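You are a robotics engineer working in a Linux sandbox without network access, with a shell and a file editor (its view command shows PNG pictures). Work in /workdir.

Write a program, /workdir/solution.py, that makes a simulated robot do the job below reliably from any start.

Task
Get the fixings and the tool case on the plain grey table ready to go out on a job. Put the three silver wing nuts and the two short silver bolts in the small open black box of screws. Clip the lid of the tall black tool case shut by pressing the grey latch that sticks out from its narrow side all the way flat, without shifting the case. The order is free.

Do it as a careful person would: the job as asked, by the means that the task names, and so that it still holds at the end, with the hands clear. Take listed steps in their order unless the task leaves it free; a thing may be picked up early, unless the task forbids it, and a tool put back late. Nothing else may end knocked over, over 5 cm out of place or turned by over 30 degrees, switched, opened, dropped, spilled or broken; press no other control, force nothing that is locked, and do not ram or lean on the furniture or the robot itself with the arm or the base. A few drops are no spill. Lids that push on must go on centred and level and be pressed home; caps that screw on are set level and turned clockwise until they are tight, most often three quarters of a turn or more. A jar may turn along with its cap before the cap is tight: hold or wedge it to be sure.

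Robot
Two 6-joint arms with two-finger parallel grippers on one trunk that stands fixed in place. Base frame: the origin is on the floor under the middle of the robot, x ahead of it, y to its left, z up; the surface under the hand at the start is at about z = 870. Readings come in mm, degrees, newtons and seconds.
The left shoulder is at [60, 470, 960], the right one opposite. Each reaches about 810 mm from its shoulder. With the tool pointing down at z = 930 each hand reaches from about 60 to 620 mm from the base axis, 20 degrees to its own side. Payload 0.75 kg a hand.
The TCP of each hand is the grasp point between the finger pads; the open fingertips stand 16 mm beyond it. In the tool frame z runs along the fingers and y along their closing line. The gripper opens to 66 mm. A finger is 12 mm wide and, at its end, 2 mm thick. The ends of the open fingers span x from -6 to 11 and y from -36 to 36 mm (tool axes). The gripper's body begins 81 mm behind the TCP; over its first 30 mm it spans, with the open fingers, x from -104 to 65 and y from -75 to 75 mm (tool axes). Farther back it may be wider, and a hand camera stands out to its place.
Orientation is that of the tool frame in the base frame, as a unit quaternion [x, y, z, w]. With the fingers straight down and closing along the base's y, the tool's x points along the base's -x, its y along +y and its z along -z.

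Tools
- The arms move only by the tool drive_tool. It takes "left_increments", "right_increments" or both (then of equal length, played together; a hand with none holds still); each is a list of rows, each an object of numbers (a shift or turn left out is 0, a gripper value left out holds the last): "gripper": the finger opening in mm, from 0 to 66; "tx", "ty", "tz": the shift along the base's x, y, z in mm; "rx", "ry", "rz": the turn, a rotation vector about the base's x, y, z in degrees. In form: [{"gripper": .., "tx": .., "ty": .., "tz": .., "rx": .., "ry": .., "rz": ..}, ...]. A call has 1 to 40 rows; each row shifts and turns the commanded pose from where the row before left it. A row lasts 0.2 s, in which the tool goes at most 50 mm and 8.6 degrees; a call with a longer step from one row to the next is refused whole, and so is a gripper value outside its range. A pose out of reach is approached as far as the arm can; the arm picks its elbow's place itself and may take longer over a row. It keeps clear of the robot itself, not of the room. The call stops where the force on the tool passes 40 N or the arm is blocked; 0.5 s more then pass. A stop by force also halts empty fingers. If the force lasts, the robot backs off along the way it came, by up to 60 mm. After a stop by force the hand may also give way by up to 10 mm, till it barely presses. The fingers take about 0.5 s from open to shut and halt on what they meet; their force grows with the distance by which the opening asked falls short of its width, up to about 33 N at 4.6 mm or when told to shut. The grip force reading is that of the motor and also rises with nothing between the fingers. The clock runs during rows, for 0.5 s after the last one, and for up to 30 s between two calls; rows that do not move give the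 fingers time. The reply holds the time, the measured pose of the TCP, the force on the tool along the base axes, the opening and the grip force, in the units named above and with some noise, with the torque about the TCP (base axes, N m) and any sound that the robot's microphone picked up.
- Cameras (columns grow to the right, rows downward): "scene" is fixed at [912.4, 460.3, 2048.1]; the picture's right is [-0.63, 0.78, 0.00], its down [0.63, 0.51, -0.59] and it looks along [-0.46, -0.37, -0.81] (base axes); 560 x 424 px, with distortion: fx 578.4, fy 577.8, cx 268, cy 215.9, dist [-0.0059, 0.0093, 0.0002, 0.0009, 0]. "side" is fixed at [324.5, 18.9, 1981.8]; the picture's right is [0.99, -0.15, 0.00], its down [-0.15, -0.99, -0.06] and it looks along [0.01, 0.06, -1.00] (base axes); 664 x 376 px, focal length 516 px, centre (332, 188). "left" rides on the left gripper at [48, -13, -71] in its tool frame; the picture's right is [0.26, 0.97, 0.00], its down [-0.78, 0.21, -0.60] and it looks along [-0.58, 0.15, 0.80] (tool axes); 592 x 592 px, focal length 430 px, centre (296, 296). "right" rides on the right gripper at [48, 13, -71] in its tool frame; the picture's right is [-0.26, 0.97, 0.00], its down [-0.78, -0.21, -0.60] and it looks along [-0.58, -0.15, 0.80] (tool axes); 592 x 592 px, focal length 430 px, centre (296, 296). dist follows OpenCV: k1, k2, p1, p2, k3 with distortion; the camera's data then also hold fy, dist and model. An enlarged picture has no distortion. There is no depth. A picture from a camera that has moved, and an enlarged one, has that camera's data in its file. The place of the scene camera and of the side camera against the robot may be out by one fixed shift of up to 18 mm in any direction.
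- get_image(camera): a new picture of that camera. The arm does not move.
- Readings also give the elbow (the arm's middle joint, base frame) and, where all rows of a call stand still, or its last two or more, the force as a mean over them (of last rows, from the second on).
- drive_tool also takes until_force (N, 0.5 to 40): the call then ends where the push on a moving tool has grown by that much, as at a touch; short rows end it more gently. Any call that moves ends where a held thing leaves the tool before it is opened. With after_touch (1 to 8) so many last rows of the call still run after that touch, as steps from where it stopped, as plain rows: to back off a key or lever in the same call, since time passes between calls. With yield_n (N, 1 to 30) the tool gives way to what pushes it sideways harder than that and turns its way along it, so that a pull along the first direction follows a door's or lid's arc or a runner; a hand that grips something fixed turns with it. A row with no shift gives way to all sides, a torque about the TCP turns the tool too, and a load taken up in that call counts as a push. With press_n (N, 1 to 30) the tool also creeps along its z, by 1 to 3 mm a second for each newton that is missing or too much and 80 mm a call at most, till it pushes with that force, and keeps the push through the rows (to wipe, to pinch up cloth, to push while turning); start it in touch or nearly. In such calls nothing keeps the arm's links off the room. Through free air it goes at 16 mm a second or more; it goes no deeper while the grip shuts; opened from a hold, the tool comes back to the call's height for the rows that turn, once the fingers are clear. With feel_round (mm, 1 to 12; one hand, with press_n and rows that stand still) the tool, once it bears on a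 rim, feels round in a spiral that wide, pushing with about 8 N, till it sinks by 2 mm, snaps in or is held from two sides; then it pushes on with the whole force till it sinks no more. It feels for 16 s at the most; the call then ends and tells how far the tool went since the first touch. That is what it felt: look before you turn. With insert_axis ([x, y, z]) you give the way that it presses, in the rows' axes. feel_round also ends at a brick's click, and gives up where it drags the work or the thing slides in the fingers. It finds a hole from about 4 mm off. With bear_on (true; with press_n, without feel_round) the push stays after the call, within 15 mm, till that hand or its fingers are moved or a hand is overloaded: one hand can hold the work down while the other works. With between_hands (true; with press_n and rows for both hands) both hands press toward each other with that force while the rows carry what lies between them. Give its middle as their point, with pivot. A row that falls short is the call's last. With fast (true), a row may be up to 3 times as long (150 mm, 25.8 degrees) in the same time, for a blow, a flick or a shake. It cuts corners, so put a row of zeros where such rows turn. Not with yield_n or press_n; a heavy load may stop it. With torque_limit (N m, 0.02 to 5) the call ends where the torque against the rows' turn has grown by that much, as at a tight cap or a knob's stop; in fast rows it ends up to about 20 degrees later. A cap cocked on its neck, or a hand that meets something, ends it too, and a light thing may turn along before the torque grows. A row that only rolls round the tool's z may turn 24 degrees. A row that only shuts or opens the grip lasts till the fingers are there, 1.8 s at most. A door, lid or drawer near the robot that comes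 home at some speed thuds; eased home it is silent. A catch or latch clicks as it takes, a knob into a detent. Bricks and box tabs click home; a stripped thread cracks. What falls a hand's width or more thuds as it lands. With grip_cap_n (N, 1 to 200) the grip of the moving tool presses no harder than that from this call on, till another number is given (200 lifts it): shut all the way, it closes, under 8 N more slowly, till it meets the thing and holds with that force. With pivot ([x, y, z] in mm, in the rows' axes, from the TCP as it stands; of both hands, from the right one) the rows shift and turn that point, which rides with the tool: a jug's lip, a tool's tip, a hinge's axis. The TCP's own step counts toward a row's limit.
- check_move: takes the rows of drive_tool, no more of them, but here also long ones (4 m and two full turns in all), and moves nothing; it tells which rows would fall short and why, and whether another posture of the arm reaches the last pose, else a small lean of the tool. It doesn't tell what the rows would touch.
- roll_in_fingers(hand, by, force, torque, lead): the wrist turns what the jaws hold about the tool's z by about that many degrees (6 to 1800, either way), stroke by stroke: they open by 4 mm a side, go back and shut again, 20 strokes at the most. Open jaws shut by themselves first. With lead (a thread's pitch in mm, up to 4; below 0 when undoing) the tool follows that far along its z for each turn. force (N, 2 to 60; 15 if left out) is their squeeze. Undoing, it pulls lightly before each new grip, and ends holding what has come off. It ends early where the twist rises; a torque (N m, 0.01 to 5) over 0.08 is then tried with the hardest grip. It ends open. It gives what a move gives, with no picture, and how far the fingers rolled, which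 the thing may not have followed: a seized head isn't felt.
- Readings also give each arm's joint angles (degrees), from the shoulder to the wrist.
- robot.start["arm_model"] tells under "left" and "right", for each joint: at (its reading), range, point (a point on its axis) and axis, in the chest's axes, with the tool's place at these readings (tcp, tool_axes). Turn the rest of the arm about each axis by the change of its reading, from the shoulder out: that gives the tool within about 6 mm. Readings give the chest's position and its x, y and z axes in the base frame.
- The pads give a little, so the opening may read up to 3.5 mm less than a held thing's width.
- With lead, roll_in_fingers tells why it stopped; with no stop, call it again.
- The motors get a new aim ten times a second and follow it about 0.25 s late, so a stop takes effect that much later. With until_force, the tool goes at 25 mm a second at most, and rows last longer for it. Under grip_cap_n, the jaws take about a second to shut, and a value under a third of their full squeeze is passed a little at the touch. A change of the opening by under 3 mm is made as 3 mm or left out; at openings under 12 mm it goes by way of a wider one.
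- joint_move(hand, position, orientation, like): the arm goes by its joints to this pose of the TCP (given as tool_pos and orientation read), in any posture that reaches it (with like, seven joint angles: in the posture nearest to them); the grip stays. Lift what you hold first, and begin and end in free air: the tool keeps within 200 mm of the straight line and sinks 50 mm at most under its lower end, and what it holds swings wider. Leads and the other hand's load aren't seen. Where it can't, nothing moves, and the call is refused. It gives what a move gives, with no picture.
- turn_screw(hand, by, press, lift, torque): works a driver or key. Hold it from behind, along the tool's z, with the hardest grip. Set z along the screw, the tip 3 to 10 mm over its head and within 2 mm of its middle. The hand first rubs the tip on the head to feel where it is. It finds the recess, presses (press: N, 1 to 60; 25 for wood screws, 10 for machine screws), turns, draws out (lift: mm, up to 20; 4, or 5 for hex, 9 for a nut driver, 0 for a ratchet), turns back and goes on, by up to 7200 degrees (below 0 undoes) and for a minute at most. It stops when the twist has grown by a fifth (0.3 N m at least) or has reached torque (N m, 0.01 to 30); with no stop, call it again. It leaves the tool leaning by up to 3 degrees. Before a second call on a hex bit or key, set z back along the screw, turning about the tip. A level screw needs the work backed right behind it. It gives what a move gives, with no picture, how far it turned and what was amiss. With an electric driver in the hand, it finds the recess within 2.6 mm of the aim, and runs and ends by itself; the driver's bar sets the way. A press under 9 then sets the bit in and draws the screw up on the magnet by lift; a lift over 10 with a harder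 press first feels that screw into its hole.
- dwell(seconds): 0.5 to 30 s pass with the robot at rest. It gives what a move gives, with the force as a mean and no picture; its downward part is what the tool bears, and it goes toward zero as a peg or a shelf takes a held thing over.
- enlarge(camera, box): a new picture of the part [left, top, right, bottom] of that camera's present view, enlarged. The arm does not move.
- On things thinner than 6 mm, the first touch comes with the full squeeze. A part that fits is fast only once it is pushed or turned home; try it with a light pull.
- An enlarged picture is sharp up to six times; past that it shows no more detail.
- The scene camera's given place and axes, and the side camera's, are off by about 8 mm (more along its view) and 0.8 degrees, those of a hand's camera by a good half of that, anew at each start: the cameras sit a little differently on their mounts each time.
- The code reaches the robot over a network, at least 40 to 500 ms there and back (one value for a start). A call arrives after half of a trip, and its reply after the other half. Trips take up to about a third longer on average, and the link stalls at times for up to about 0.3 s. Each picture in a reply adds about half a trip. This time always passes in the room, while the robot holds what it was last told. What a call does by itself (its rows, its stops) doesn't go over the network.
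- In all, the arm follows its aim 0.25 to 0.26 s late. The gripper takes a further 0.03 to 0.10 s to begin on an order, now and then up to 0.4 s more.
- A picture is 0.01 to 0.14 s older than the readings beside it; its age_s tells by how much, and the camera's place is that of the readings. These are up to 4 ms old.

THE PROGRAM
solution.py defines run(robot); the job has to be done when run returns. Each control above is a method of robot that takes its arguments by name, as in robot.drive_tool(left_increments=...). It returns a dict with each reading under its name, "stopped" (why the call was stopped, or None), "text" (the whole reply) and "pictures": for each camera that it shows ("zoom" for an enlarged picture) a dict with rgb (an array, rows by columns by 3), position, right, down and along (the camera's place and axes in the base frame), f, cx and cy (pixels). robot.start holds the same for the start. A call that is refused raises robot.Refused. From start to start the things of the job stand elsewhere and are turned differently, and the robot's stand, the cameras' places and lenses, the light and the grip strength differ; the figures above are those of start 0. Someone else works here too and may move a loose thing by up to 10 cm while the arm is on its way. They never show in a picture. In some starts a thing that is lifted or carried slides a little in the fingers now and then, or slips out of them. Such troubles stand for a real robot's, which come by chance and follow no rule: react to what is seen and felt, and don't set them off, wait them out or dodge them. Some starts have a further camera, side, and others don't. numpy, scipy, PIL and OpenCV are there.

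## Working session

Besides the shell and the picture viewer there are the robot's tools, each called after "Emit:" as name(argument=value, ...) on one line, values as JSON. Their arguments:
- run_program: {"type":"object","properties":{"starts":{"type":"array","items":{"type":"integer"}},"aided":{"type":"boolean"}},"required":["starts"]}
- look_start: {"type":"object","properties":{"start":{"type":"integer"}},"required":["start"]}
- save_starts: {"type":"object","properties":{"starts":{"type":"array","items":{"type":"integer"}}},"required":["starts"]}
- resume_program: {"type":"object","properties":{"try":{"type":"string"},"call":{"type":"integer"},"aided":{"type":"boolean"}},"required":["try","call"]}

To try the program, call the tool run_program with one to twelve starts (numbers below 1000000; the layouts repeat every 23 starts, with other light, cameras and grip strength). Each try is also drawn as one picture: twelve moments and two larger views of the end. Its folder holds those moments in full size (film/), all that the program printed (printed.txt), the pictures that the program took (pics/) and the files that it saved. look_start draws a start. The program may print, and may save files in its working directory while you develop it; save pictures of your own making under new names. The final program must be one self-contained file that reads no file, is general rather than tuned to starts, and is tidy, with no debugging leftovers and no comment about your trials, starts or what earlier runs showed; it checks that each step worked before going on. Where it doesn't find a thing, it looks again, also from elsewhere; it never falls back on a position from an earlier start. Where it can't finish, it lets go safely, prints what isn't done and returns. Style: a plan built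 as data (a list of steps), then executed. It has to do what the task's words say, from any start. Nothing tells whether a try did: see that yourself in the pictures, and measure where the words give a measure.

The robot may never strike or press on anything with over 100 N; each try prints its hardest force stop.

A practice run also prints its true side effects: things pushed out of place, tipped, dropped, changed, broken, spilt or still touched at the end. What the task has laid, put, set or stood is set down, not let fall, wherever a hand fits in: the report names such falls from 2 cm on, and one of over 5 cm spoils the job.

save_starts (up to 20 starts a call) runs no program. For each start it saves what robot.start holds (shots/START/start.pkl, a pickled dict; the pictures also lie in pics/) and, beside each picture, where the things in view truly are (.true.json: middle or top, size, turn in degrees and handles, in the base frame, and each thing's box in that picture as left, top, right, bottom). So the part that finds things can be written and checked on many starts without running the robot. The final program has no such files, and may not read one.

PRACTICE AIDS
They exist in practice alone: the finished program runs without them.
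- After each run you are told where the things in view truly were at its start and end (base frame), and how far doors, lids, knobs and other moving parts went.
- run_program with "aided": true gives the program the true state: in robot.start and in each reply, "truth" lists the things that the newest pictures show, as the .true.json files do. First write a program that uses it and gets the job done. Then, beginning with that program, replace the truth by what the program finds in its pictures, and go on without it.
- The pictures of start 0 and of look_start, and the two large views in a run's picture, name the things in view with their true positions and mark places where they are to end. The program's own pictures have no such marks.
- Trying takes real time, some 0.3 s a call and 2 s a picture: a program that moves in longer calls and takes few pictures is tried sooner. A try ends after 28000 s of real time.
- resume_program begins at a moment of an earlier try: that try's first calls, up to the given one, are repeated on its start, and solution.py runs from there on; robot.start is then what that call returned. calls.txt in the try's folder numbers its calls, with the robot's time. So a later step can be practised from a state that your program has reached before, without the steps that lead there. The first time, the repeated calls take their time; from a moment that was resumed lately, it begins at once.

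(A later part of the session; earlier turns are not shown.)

View /workdir/view/a.png

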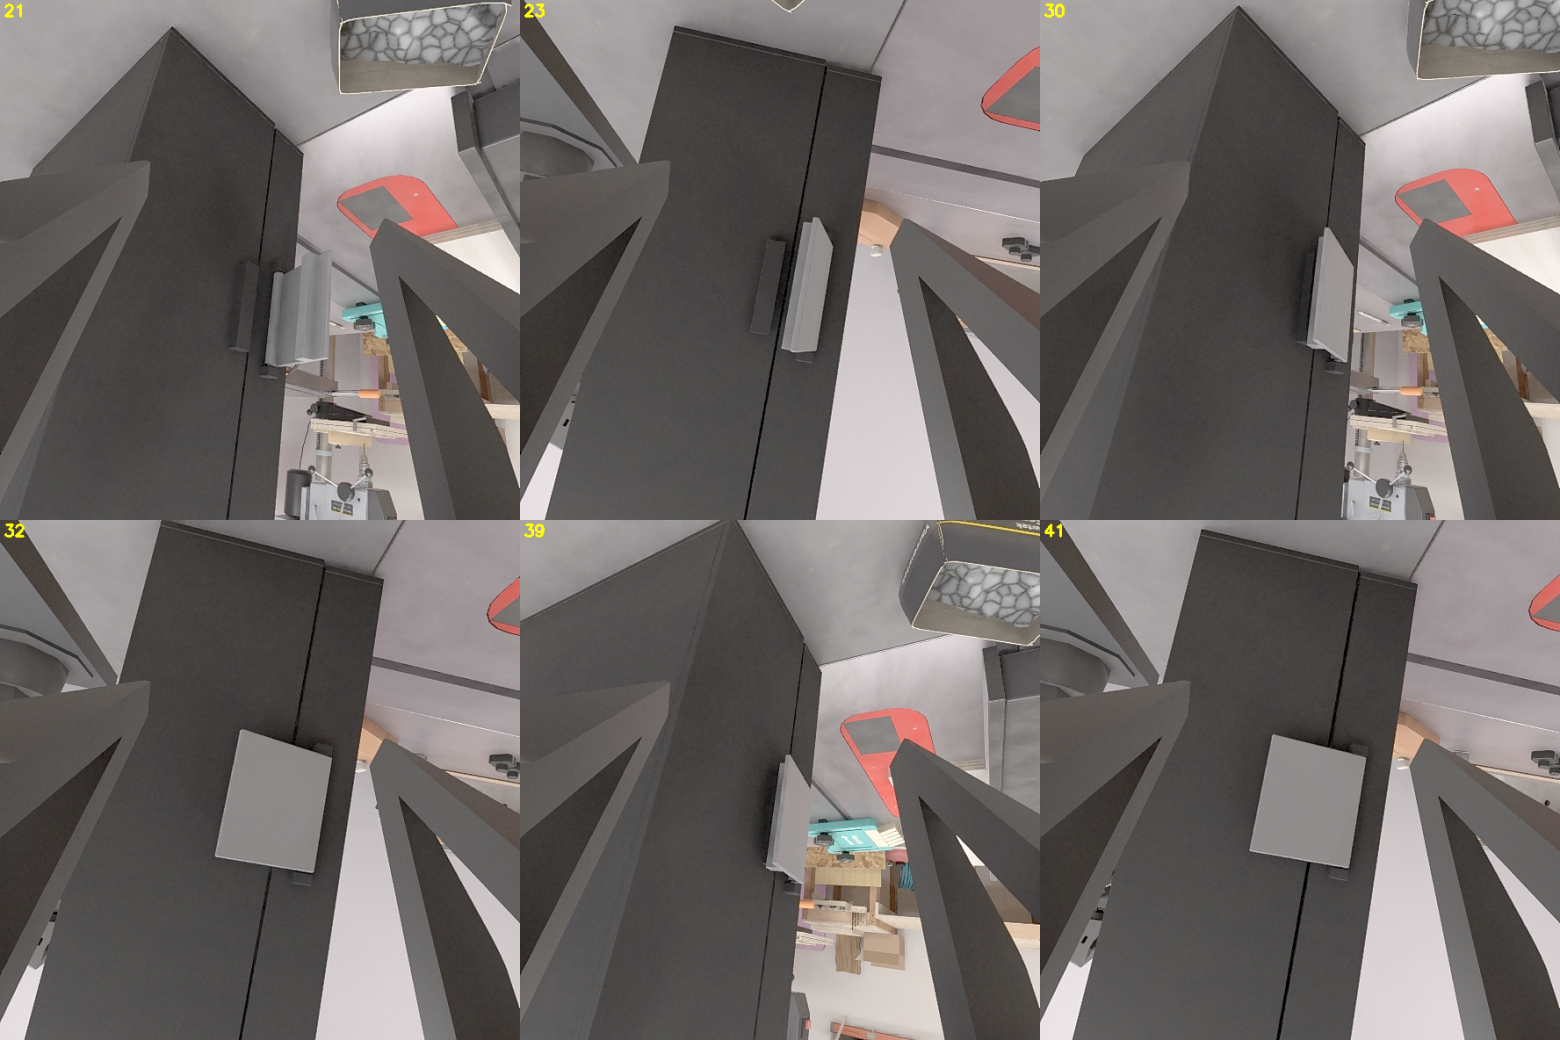

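```bash
cd /workdir; ls; ls dev dev/src; wc -l dev/src/*.py
```

```text
dev
pics
runs
shots
solution.py
start0
view
dev:
a.txt
b.txt
brief.sh
build.py
calib0.py
calib1.py
calib2.py
common.py
dead.py
dead2.py
dead3.py
dead4.py
devtail.py
draw.py
e1.py
e2.py
ed.py
exp_full.py
exp_latch.py
exp_survey.py
fake.py
fric.py
fric2.py
lag.pkl
lag2.py
lag3.py
lag4.py
lag5.py
lagdata.py
latch.pkl
latchdata.py
lib0.py
logs.py
meas.py
opt_looks.py
sol.py
src
src_012
t_cal.py
t_case.py
t_case2.py
t_latch.py
t_latch2.py
t_one.py
t_parts.py
t_plan.py
t_press.py
t_views.py
tips.py

dev/src:
10_head.py
20_view.py
30_hand.py
40_calib.py
50_case.py
60_things.py
70_plan.py
80_job.py
  166 dev/src/10_head.py
   66 dev/src/20_view.py
  234 dev/src/30_hand.py
   86 dev/src/40_calib.py
   95 dev/src/50_case.py
  199 dev/src/60_things.py
  152 dev/src/70_plan.py
  306 dev/src/80_job.py
 1304 total
```

```bash
cd /workdir/dev; cat src/10_head.py src/30_hand.py
```

```text
"""Clip the tool case shut and put the wing nuts and the bolts in the box of screws.

Lengths are in mm and angles in radians, in the robot's base frame.  The working hand
first calibrates its own camera and joints from a round of pictures; every later place
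is measured with that camera just before it is needed.
"""
import itertools
from dataclasses import dataclass

import cv2
import numpy as np
from scipy import ndimage, optimize
from scipy.spatial.distance import cdist
from scipy.spatial.transform import Rotation

DEBUG = False
DEG = np.pi / 180
UP = np.array([0.0, 0.0, 1.0])
NOTHING = np.empty((0, 3))

# The things of the job.
TABLE_HEIGHT = 870.0
PART_COUNT = 5
PART_SIZE = np.array([40.0, 14.0, 19.0])
NUT_HOLE, NUT_HUB, NUT_HUB_HEIGHT = 3.2, 6.0, 8.0
NUT_WING, NUT_WING_HEIGHT = 17.0, 16.5
BOLT_HEIGHT = 3.0
BOX_FOOT = np.array([110.0, 70.0])
BOX_RIM = np.array([96.0, 57.0])
BOX_HEIGHT, BOX_FLOOR = 52.0, 4.0
CASE_SIZE = np.array([320.0, 180.0, 400.0])
CASE_HANDLE = (np.array([0.0, 20.0, 420.0]), np.array([150.0, 30.0, 44.0]))
LATCH_PIVOT = np.array([166.0, -62.0, 200.0])
LATCH_PLATE = (np.array([31.5, 6.0]), np.array([71.0, 4.0, 80.0]))
LATCH_WIDEST = 80 * DEG

# The robot.
FINGERTIP = np.array([3.0, 0.0, 16.0])
FINGERTIP_CORNER = 9.0
WIDE_OPEN = 66.0
JOINT_BAND = np.array([0.18, 0.42, 0.48, 0.28, 0.27, 0.26]) * DEG
BAND_PER_REACH = np.array([0, 0.0015, 0, 0, 0, 0]) * DEG
SAG_PER_REACH = np.array([0, 0.0029, 0, 0, 0, 0]) * DEG
FRICTION_FORCE, STIFFNESS = 8.0, 2.5
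JOINT_DOUBT = np.array([0.1, 0.7, 1.0, 1.5, 2.0, 3.0]) * DEG
MOUNT_DOUBT = np.array([0.4 * DEG] * 3 + [3.0] * 3)
LONGEST_REACH = 586.0

# How the job is done.
LATCH_PRESS_RADIUS, LATCH_TOUCH = 60.0, 9.0
LATCH_AJAR, LATCH_FLAT = 25 * DEG, 3.5 * DEG
EMPTY_OPENING, HOLDING_FORCE, TOUCH_FORCE = 0.6, 8.0, 24.0
CARRY_HEIGHT = 85.0
FAINT_SCORE, SURE_SCORE = 0.25, 0.42


class Trouble(Exception):
    """A step did not work."""


# ---------------------------------------------------------------- geometry

def turn(axis, angle):
    """Rotation matrices about the x (0), y (1) or z (2) axis."""
    angle = np.asarray(angle, float)
    i, j = (axis + 1) % 3, (axis + 2) % 3
    matrix = np.zeros(angle.shape + (3, 3))
    matrix[..., axis, axis] = 1
    matrix[..., i, i] = matrix[..., j, j] = np.cos(angle)
    matrix[..., j, i] = np.sin(angle)
    matrix[..., i, j] = -np.sin(angle)
    return matrix


def attitude(heading, tilt, lean=0.0):
    """Tool axes with the fingers tilted from straight down toward a heading, and leant aside."""
    return turn(2, heading) @ turn(1, np.pi - np.asarray(tilt)) @ turn(0, lean)


def level(angle):
    """The level unit vector at this angle from the x axis."""
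    return turn(2, angle)[..., 0]


def bearing(vector):
    return np.arctan2(vector[..., 1], vector[..., 0])


def wrap(angle, period=2 * np.pi):
    return (angle + period / 2) % period - period / 2


def length(vector):
    return np.linalg.norm(vector, axis=-1)


def grid(*axes):
    """Every combination of the given values, one combination a row."""
    return np.stack(np.meshgrid(*axes, indexing="ij"), -1).reshape(-1, len(axes)).astype(float)


@dataclass
class Block:
    """An upright cuboid."""
    centre: np.ndarray
    size: np.ndarray
    yaw: float = 0.0

    def distance(self, points):
        excess = np.abs((points - self.centre) @ turn(2, self.yaw)) - np.asarray(self.size) / 2
        return length(np.maximum(excess, 0)) + np.minimum(excess.max(-1), 0)

    def grown(self, margin):
        return Block(self.centre, self.size + 2 * margin, self.yaw)

    def sides(self, spacing):
        """Points that tile the four upright faces, and each tile's outward area."""
        points, areas = [], []
        for axis, sign in itertools.product((0, 1), (-1, 1)):
            counts = np.ceil(np.asarray(self.size) / spacing).astype(int)
            counts[axis] = 1
            tiles = grid(*[(np.arange(n) + 0.5) / n - 0.5 for n in counts])
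            tiles[:, axis] = sign / 2
            area = np.zeros_like(tiles)
            area[:, axis] = sign * np.prod(self.size) / self.size[axis] / len(tiles)
            points.append(tiles * self.size)
            areas.append(area)
        axes = turn(2, self.yaw)
        return self.centre + np.vstack(points) @ axes.T, np.vstack(areas) @ axes.T


@dataclass
class Thing:
    """Something that stands on the table: the middle of its foot and its turn."""
    foot: np.ndarray
    yaw: float

    def at(self, offset):
        return self.foot + np.asarray(offset, float) @ turn(2, self.yaw).T

    def block(self, size):
        return Block(self.at([0, 0, size[2] / 2]), np.asarray(size, float), self.yaw)


@dataclass
class Part(Thing):
    """A wing nut or a bolt, with its long way along its yaw."""
    score: float = 0.0
    upright_nut: bool = False


@dataclass
class Case(Thing):
    """The tool case.  Its yaw points out of the narrow side that bears the latch."""
    opening: float = LATCH_WIDEST

    def on_latch(self, opening, along, outward):
        """A point in the frame of the latch, when that stands open by this angle."""
        way = self.yaw + np.pi / 2 - opening
        return self.at(LATCH_PIVOT) + along * level(way) + outward * level(way - np.pi / 2)

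    def plate(self):
        return Block(self.on_latch(self.opening, *LATCH_PLATE[0]), LATCH_PLATE[1], self.yaw + np.pi / 2 - self.opening)

    def blocks(self):
        return [self.block(CASE_SIZE), Block(self.at(CASE_HANDLE[0]), CASE_HANDLE[1], self.yaw), self.plate()]


# ---------------------------------------------------------------- the arms

def outline(xs, ys, zs, spacing=14.0):
    """Points on the surface of a cuboid."""
    points = grid(*[np.linspace(a, b, int(np.ceil((b - a) / spacing)) + 1) for a, b in (xs, ys, zs)])
    return points[((points == points.min(0)) | (points == points.max(0))).any(1)]


# The left gripper's rail, motor and cameras, in tool axes; the right one is its mirror image.
GRIPPER_BODY = np.vstack([
    outline((-22, 22), (-75, 75), (-98, -78), 20),
    outline((-62, 22), (-30, 30), (-135, -100), 25),
    outline((-108, -62), (-24, 24), (-135, -91), 24),
    outline((42, 65), (-25, 0), (-92, -68), 13),
])
FINGER_PROFILE = [(16, -3, 9, 2), (3, -8, 13, 7), (-10, -13, 17, 12), (-20, -17, 20, 15),
                  (-32, -21, 24, 17), (-50, -28, 29, 20), (-68, -20, 20, 20)]


def finger_points(opening):
    """Points on both fingers, in tool axes; the profile's rows hold z, both x limits and the thickness."""
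    one = np.vstack([grid(np.linspace(low, high, 3), [opening / 2, opening / 2 + thick], [z])
                     for z, low, high, thick in FINGER_PROFILE])
    return np.vstack([one, one * [1, -1, 1]])


class Hand:
    """One arm.  Its joints are heading, shoulder, elbow, forearm roll, wrist bend and spin."""

    def __init__(self, robot, side):
        self.robot, self.side = robot, side
        model = robot.start["arm_model"][side]
        points = np.array(model["point"] + [model["tcp"]])
        self.shoulder = points[1] + robot.start["chest position"]
        self.links = length(points[[3, 5, 7]] - points[[1, 3, 5]])
        self.body = GRIPPER_BODY * [1, np.sign(self.shoulder[1]), 1]
        self.offsets = np.zeros(6)
        self.mount_error = np.zeros(6)
        self.leads = np.zeros(6)
        self.take(robot.start)
        position, axes = self.forward(self.read_joints)
        camera = View(robot.start["pictures"][side])
        self.camera = View(robot.start["pictures"][side])
        self.mount = (camera.position - position) @ axes, camera.axes @ axes

    # Kinematics

    def skeleton(self, joints):
        """Elbow, wrist and the tool's axes."""
        heading, shoulder, elbow, roll, bend, spin = np.moveaxis(joints, -1, 0)
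        upper = turn(2, heading) @ turn(1, shoulder)
        fore = upper @ turn(1, elbow)
        at_elbow = self.shoulder + self.links[0] * upper[..., 2]
        at_wrist = at_elbow + self.links[1] * fore[..., 2]
        return at_elbow, at_wrist, fore @ turn(2, roll) @ turn(1, bend) @ turn(2, spin)

    def forward(self, joints):
        _, wrist, axes = self.skeleton(joints)
        return wrist + self.links[2] * axes[..., 2], axes

    def inverse(self, position, axes):
        """The joints for a tool pose, with the elbow up; stretched where it is out of reach."""
        upper, fore, hand = self.links
        wrist = position - hand * axes[..., 2] - self.shoulder
        elbow = np.arccos(np.clip((length(wrist) ** 2 - upper ** 2 - fore ** 2) / (2 * upper * fore), -1, 1))
        shoulder = (np.arctan2(length(wrist[..., :2]), wrist[..., 2])
                    - np.arctan2(fore * np.sin(elbow), upper + fore * np.cos(elbow)))
        rest = np.swapaxes(turn(2, bearing(wrist)) @ turn(1, shoulder + elbow), -1, -2) @ axes
        return np.stack([bearing(wrist), shoulder, elbow, np.arctan2(rest[..., 1, 2], rest[..., 0, 2]),
                         np.arccos(np.clip(rest[..., 2, 2], -1, 1)),
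                         np.arctan2(rest[..., 2, 1], -rest[..., 2, 0])], -1)

    def reach(self, joints):
        return length(self.skeleton(joints)[1] - self.shoulder)

    def comfortable(self, joints):
        """Whether the joints keep away from their limits and from singular postures."""
        low = np.array([-120, -50, 0, -125, 18, -165]) * DEG
        high = np.array([120, 78, 145, 125, 121, 165]) * DEG
        return ((joints > low) & (joints < high)).all(-1) & (self.reach(joints) < LONGEST_REACH)

    def clearance(self, joints, blocks, opening, extra=NOTHING):
        """The least distance from the arm, and further points in tool axes, to the blocks."""
        elbow, wrist, axes = self.skeleton(joints)
        position = wrist + self.links[2] * axes[..., 2]
        hull = np.vstack([self.body, finger_points(opening), extra])
        steps = np.linspace(0, 1, 9)[:, None]
        points = np.concatenate([
            position[..., None, :] + hull @ np.swapaxes(axes, -1, -2),
            wrist[..., None, :] + steps * (elbow - wrist)[..., None, :],
            wrist[..., None, :] + steps[1:4] * (position - wrist)[..., None, :]], -2)
        radii = np.r_[np.zeros(len(hull)), np.full(12, 36.0)]
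        return np.min([(block.distance(points) - radii).min(-1) for block in blocks], 0)

    # Readings

    def take(self, reply):
        self.reply = reply
        axes = Rotation.from_quat(reply[self.side + "_orientation"]).as_matrix()
        self.read_joints = self.inverse(np.array(reply[self.side + "_tool_pos"]), axes)
        self.opening = reply[self.side + "_gripper_width"]
        self.holding = self.opening > EMPTY_OPENING and reply[self.side + "_gripper_force"] > HOLDING_FORCE
        self.pressure = max(reply[self.side + "_wrist_force"][2] - FRICTION_FORCE, 0.0)

    @property
    def joints(self):
        return self.read_joints + self.offsets

    @property
    def pose(self):
        return self.forward(self.joints)

    @property
    def tip(self):
        position, axes = self.pose
        return position + axes @ FINGERTIP

    def tip_joints(self, tip, axes):
        """The joints that bring the fingertips to this point."""
        return self.inverse(tip - axes @ FINGERTIP, axes)

    # Camera

    def camera_in_tool(self, error):
        """The camera's place and axes in the tool's frame."""
        return self.mount[0] + error[3:], self.mount[1] @ Rotation.from_rotvec(error[:3]).as_matrix().T

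    def camera_pose(self, view, offsets, error):
        """Where the camera truly stood, given the joints' offsets and the mount's error."""
        (read, true), (read_axes, true_axes) = self.forward(view.joints + np.array([np.zeros(6), offsets]))
        place = (view.given[0] - read) @ read_axes + error[3:]
        axes = view.given[1] @ read_axes @ Rotation.from_rotvec(error[:3]).as_matrix().T
        return true + true_axes @ place, axes @ true_axes.T

    def in_picture(self, points, error):
        """The pixels of points given in the tool's frame."""
        self.camera.position, self.camera.axes = self.camera_in_tool(error)
        return self.camera.project(points)

    def correct(self, view):
        """Give the view its calibrated place, and mask the fingers in it."""
        view.position, view.axes = self.camera_pose(view, self.offsets, self.mount_error)
        view.free = np.ones(view.grey.shape, np.float32)
        points = finger_points(view.opening)
        for finger in np.split(points[points[:, 2] > -60], 2):
            pixels = self.in_picture(finger, self.mount_error)
            cv2.fillConvexPoly(view.free, cv2.convexHull(np.round(pixels).astype(np.int32)), 0.0)
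        view.free = cv2.erode(view.free, np.ones((9, 9), np.uint8))
        return view

    def look(self):
        picture = self.robot.get_image(camera=self.side)["pictures"][self.side]
        return self.correct(HandView(picture, self.read_joints, self.opening))

    # Motion

    def drive(self, rows, **options):
        """Play rows; returns why they were stopped, or None."""
        for first in range(0, len(rows), 40):
            self.take(self.robot.drive_tool(**{self.side + "_increments": rows[first:first + 40]}, **options))
            if self.reply["stopped"]:
                break
        return self.reply["stopped"]

    def grip(self, opening):
        if all(self.drive([{"gripper": float(opening)}, {}]) for _ in range(3)):
            raise Trouble("the fingers are stuck")

    def rows_between(self, start, goal, step):
        """Rows that take the commanded joints from start to goal."""
        ends, ends_axes = self.forward(np.array([start, goal]))
        count = max(length(ends[1] - ends[0]) / step, np.abs(goal - start).max() / (8 * DEG), 1)
        for count in itertools.count(int(np.ceil(count))):
            places, axes = self.forward(np.linspace(start, goal, count + 1))
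            turns = Rotation.from_matrix(axes[1:] @ np.swapaxes(axes[:-1], -1, -2)).as_rotvec(degrees=True)
            shifts = np.diff(places, axis=0)
            if length(shifts).max() < 45 and length(turns).max() < 8.3:
                return [dict(zip(("tx", "ty", "tz", "rx", "ry", "rz"), row))
                        for row in np.hstack([shifts, turns]).tolist()]

    def aim(self, joints, leads):
        """The joints to command so that the arm rests at the given ones, having come in these directions."""
        reach = length((self.skeleton(joints)[1] - self.shoulder)[:2])
        return joints - self.offsets + leads * (JOINT_BAND + BAND_PER_REACH * reach) - SAG_PER_REACH * reach

    def follow(self, path, step=32.0, opening=None, **options):
        """Go through a list of joint vectors, leading each joint by its friction band."""
        joints, leads, rows = self.joints, self.leads, []
        for goal in path:
            moves = np.abs(goal - joints) > 0.05 * DEG
            goal, new_leads = np.where(moves, goal, joints), np.where(moves, np.sign(goal - joints), leads)
            if not rows:
                rows, leads = self.rows_between(self.aim(joints, leads), self.aim(joints, new_leads), 15.0), new_leads
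            rows += self.rows_between(self.aim(joints, leads), self.aim(goal, new_leads), step)
            joints, leads = goal, new_leads
        if opening is not None:
            rows[0]["gripper"] = float(opening)
        stopped = self.drive(rows, **options)
        if not stopped:
            self.leads = leads
        return stopped

    def relax(self):
        """Take the push off the joints and off what the fingers stand on, without moving."""
        rows = self.rows_between(self.aim(self.joints, self.leads), self.aim(self.joints, 0), 40.0)
        rows[0]["tz"] += min(self.pressure / STIFFNESS, 5.0)
        self.leads = np.zeros(6)
        self.drive(rows)

    def line(self, tip, axes=None, spacing=12.0):
        """Joint vectors that take the fingertips straight to a point, the tool turning to the axes."""
        start, start_axes = self.tip, self.pose[1]
        swing = Rotation.from_matrix((start_axes if axes is None else axes) @ start_axes.T).as_rotvec()
        shares = np.linspace(0, 1, int(length(tip - start) / spacing) + 2)[1:, None]
        return self.tip_joints(start + shares * (tip - start),
                               Rotation.from_rotvec(shares * swing).as_matrix() @ start_axes)

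    def go(self, tip, axes, step=14.0):
        """Take the fingertips straight to a point in free air."""
        if self.follow(self.line(tip, axes), step):
            raise Trouble("the hand met something on its way")

    def ease(self, tip, axes):
        """Take the fingertips slowly to a point, or to a light touch; returns how far they stayed short."""
        way = (tip - self.tip) / length(tip - self.tip)
        for _ in range(3):
            before = self.tip
            self.follow(self.line(tip, axes), step=3.5, until_force=TOUCH_FORCE)
            short = (tip - self.tip) @ way
            if short < 1.2 or self.pressure > 4 or (self.tip - before) @ way < 1.0:
                break
        return short
```

```bash
cd /workdir/dev; cat src/80_job.py
```

```text
# ---------------------------------------------------------------- the job

# Looks at the table: the target in the case's frame, the heading from facing the latch, the tilt, the distance.
TABLE_LOOKS = [
    ([540, 150, 0], -45 * DEG, -10 * DEG, 400),
    ([420, 120, 0], -45 * DEG, -30 * DEG, 370),
    ([350, 0, 0], -15 * DEG, -20 * DEG, 370),
    ([480, 30, 0], 25 * DEG, -20 * DEG, 340),
    ([420, 80, 0], 140 * DEG, -25 * DEG, 400),
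    ([330, 140, 0], 150 * DEG, -30 * DEG, 370),
    ([270, 0, 0], 70 * DEG, -5 * DEG, 330),
    ([260, 110, 0], 25 * DEG, -10 * DEG, 340),
]
BOX_LOOKS = [([0, 0, 30], heading * DEG, 0 * DEG, 330) for heading in (-50, 40, 130)]
LATCH_LOOKS = [
    ([160, -10, 170], 35 * DEG, 30 * DEG, 290),
    ([160, -20, 185], -5 * DEG, 45 * DEG, 270),
]


class Job:
    """What is known of the things, and the steps that are done to them."""

    def __init__(self, robot):
        self.robot = robot
        self.table = TABLE_HEIGHT
        self.case = self.box = self.hand = self.helper = None
        self.parts, self.tried = [], []
        self.margin = 70.0
        self.way_out = None
        self.grasp, self.held = None, NOTHING
        self.stowed = 0

    # What stands in the way

    def far_side(self):
        """1 or -1: which way along the case's own y axis leads away from the robot."""
        return np.sign(level(self.case.yaw + np.pi / 2) @ self.case.foot)

    def fixtures(self):
        """The case, and room for the equipment that stands beyond the table."""
        beyond = [Thing(self.case.at([0, self.far_side() * (CASE_SIZE[1] / 2 + gap + 400), 0]), self.case.yaw)
                  .block([3000, 800, height]) for gap, height in ((8, 68), (50, 125))]
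        return self.case.blocks() + beyond

    def box_blocks(self):
        return [self.box.block([*BOX_FOOT, BOX_HEIGHT / 2]), self.box.block([*BOX_RIM + 6, BOX_HEIGHT])]

    def obstacles(self):
        """All that the arm must clear as it travels; the box may stand anywhere on the table."""
        return self.fixtures() + [Block(self.table * UP, np.array([4000, 4000, 2 * BOX_HEIGHT]))]

    # Moving and looking

    def travel(self, hand, goal, opening=None):
        widest = max(hand.opening, opening or 0)
        if hand.follow(route(hand, goal, self.obstacles(), min(self.margin, 40.0), widest, self.held), opening=opening):
            raise Trouble("the arm met something on its way")

    def look_from(self, looks, origin=None):
        views, laden = [], len(self.held) > 0
        for target, heading, tilt, distance in looks:
            goal = viewpoint(self.hand, self.obstacles(), (origin or self.case).at(target),
                             self.case.yaw + np.pi + heading, tilt, distance, max(self.margin, 40.0), laden)
            self.travel(self.hand, goal, None if laden else WIDE_OPEN)
            views.append(self.hand.look())
        return views

    def table_chart(self):
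        return Chart(self.case.at([420, -40 * self.far_side(), 0]), 290, 1.0)

    def parts_in(self, views, chart):
        """The parts that the views show on the strip of table in front of the case."""
        screens = [block.grown(3) for block in self.case.blocks() + self.box_blocks()]
        across = self.far_side() * level(self.case.yaw + np.pi / 2)
        return [part for part in find_parts(views, chart, screens)
                if -205 < (part.foot - self.case.foot) @ across < (95 if part.upright_nut else 68)]

    def locate_box(self, views):
        box = find_box(views, self.table_chart())
        if box is None:
            raise Trouble("the box of screws was not seen")
        self.box = box

    def take_stock(self, views):
        self.locate_box(views)
        least = FAINT_SCORE if self.stowed < PART_COUNT else SURE_SCORE
        self.parts = sorted((part for part in self.parts_in(views, self.table_chart()) if part.score > least),
                            key=self.promise, reverse=True)

    def promise(self, part):
        """Sure parts go first, bolts before nuts since they lie flatter, and places tried before go last."""
        tries = sum(length(foot - part.foot) < 10 for foot in self.tried)
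        return (part.score + 0.5 * (part.score > SURE_SCORE and not part.upright_nut)) * 0.65 ** tries

    def back_out(self):
        if self.way_out is not None:
            tip, axes = self.way_out
            self.way_out = None
            self.hand.go(tip, axes)
            if self.hand.tip[2] < tip[2] - 12:
                self.hand.go(tip, axes)

    def check_held(self):
        if not self.hand.holding:
            self.held = NOTHING
            raise Trouble("the part is not in the fingers")

    def let_go(self):
        """Get the hand into free air, and set down what it still holds where that came from."""
        hand = self.hand
        self.back_out()
        if len(self.held) and hand.holding:
            self.way_out = self.grasp.above(CARRY_HEIGHT), self.grasp.axes
            self.travel(hand, hand.tip_joints(*self.way_out))
            hand.go(self.grasp.above(BOX_HEIGHT + 10), self.grasp.axes)
            hand.ease(self.grasp.above(4.0), self.grasp.axes)
            hand.grip(self.grasp.opening)
            self.back_out()
        self.held = NOTHING

    # Steps

    def find_case(self, attempt):
        picture = self.robot.get_image(camera="scene")["pictures"]["scene"]
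        self.case = spot_case([View(picture)], self.table)
        sides = ("left", "right") if self.case.foot[1] < 0 else ("right", "left")
        self.hand, self.helper = (Hand(self.robot, side) for side in sides)

    def park_helper(self, attempt):
        hand = self.helper
        position, axes = hand.pose
        if hand.clearance(hand.joints, self.case.blocks(), WIDE_OPEN) < 100:
            hand.follow([hand.inverse(position + [-110, 0, 0], axes)])
        self.travel(hand, hand.inverse(hand.shoulder + [150, 0, 190], attitude(0, 0)))

    def survey(self, attempt):
        views = self.look_from(TABLE_LOOKS + LATCH_LOOKS)
        calibrate(self.hand, views, Chart(self.case.at([330, 120 * self.far_side(), 0]), 420, 0.8))
        self.table += table_rise(views, self.table_chart())
        self.case.foot[2] = self.table
        self.case, _ = refine_case(self.case, views)
        self.take_stock(views)
        self.margin = 25.0

    def sweep_latch(self, end, press):
        hand = self.hand
        tips, axes = plan_sweep(hand, self.case, end, press)
        self.travel(hand, hand.tip_joints(tips[0], axes), 0.0)
        outward = level(self.case.yaw)
        self.way_out = tips[0], axes
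        hand.go(tips[1], axes)
        self.way_out = (tips[1] + tips[-1]) / 2 + 60 * outward, axes
        for stretch in np.split(tips[2:], [-2]):
            if len(stretch) and hand.follow(hand.tip_joints(stretch, axes), step=5.0):
                raise Trouble("the latch does not give")
        self.case.opening = end
        self.way_out = tips[-1] + 60 * outward, axes
        self.back_out()

    def gauge_latch(self):
        views = self.look_from(LATCH_LOOKS)
        self.case = measure_latch(self.case, views) or refine_case(self.case, views)[0]

    def swing_latch(self, attempt):
        """Swing the latch until its face shows against the case, where it can be measured closely."""
        self.sweep_latch(LATCH_AJAR, 2.0 * attempt)
        self.gauge_latch()
        if self.case.opening > 2 * LATCH_AJAR:
            raise Trouble("the latch still stands wide open")

    def press_latch(self, attempt):
        self.sweep_latch(0.0, 1.5 * attempt)
        self.gauge_latch()
        if self.case.opening > LATCH_FLAT:
            raise Trouble("the latch is not flat")

    def pick(self, part, trusted):
        hand = self.hand
        self.tried.append(part.foot)
        loose = self.box_blocks() + [other.block(PART_SIZE) for other in self.parts[:PART_COUNT - self.stowed - 1]]
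        grasp = plan_grasp(hand, part, loose + [block.grown(3) for block in self.fixtures()])
        self.travel(hand, hand.tip_joints(grasp.above(CARRY_HEIGHT), grasp.axes), grasp.opening)
        self.way_out = grasp.above(CARRY_HEIGHT), grasp.axes
        hand.go(grasp.above(BOX_HEIGHT + 12), grasp.axes)
        near = [seen for seen in self.parts_in([hand.look()], Chart(part.foot, 60, 0.5))
                if length(seen.foot - part.foot) < 8 and abs(wrap(seen.yaw - part.yaw, np.pi)) < 20 * DEG]
        if near:
            grasp.tip = grasp.tip + near[0].foot - part.foot
            part.foot = near[0].foot
        elif not trusted:
            raise Trouble("the part is no longer where it was seen")
        hand.go(grasp.above(28), grasp.axes, step=8.0)
        if hand.ease(grasp.tip, grasp.axes) > 6:
            raise Trouble("the fingers did not get down to the table")
        hand.relax()
        hand.grip(0)
        self.grasp, self.held = grasp, held_points(grasp, part)
        self.check_held()
        self.back_out()
        self.check_held()

    def carry_to_box(self, opening):
        """Bring the part just over the box, and see that this still stands there; returns the way in."""
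        hand = self.hand
        for _ in range(3):
            release = plan_release(hand, self.box, self.held, opening, self.stowed, self.fixtures())
            self.travel(hand, hand.tip_joints(release.above(CARRY_HEIGHT), release.axes))
            self.check_held()
            self.way_out = release.above(CARRY_HEIGHT), release.axes
            hand.go(release.above(BOX_HEIGHT + 8), release.axes, step=8.0)
            seen = refine_box(self.box, [hand.look()])
            if seen:
                release.tip = release.tip + seen.foot - self.box.foot
                return release
            self.back_out()
            self.locate_box(self.look_from(BOX_LOOKS, self.box))
        raise Trouble("the box was not seen under the hand")

    def put_in_box(self):
        hand = self.hand
        release = self.carry_to_box(max(hand.opening + 8, 14.0))
        self.check_held()
        if any(hand.ease(release.above(height), release.axes) > 6 for height in (46, 22)):
            raise Trouble("the part did not get into the box")
        if hand.ease(release.tip, release.axes) > 3:
            hand.go(hand.tip - 4 * release.axes[:, 2], release.axes, step=8.0)
        hand.grip(release.opening)
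        hand.go(release.above(26), release.axes, step=8.0)
        hand.grip(0)
        if hand.holding:
            raise Trouble("the part stayed in the fingers")
        self.held = NOTHING
        self.back_out()
        if not refine_box(self.box, [hand.look()]):
            place = self.box.foot
            self.locate_box(self.look_from(BOX_LOOKS, self.box))
            if length(self.box.foot - place) > 15:
                raise Trouble("the box is not where the part was put")
        self.stowed += 1

    def stow_part(self, attempt):
        fresh = attempt > 0 or not self.parts
        if fresh:
            self.take_stock(self.look_from(TABLE_LOOKS))
        if not self.parts:
            raise Trouble("no more wing nuts or bolts were seen on the table")
        self.pick(self.parts.pop(0), fresh)
        self.put_in_box()

    def check_table(self, attempt):
        self.take_stock(self.look_from(TABLE_LOOKS))
        if self.parts:
            self.pick(self.parts.pop(0), True)
            self.put_in_box()
            raise Trouble("a part was still on the table")

    def withdraw(self, attempt):
        self.travel(self.hand, self.hand.inverse(self.hand.shoulder + [190, 0, 170], attitude(0, 0)), WIDE_OPEN)


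@dataclass
class Step:
    what: str
    action: callable
    tries: int
    needed_for_the_rest: bool = False


PLAN = [
    Step("find the tool case", Job.find_case, 2, True),
    Step("move the idle hand aside", Job.park_helper, 2, True),
    Step("survey the table", Job.survey, 3, True),
    Step("swing the latch most of the way", Job.swing_latch, 2),
    Step("press the latch flat", Job.press_latch, 3),
    *[Step(f"put part {number + 1} of {PART_COUNT} in the box", Job.stow_part, 5) for number in range(PART_COUNT)],
    Step("see that no part is left on the table", Job.check_table, 4),
    Step("draw the hand back", Job.withdraw, 2),
]


def carry_out(job, step):
    """Try a step until it works; returns what was amiss in the end, or None."""
    for attempt in range(step.tries):
        try:
            return step.action(job, attempt)
        except (Trouble, job.robot.Refused) as trouble:
            amiss = str(trouble)
        try:
            job.let_go()
        except (Trouble, job.robot.Refused) as trouble:
            amiss += f"; {trouble}"
    return amiss


def run(robot):
    job = Job(robot)
    for number, step in enumerate(PLAN):
        amiss = carry_out(job, step)
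        if amiss:
            print(f"Not done: {step.what} ({amiss}).")
            if step.needed_for_the_rest:
                print("Not begun:", "; ".join(later.what for later in PLAN[number + 1:]))
                return
```

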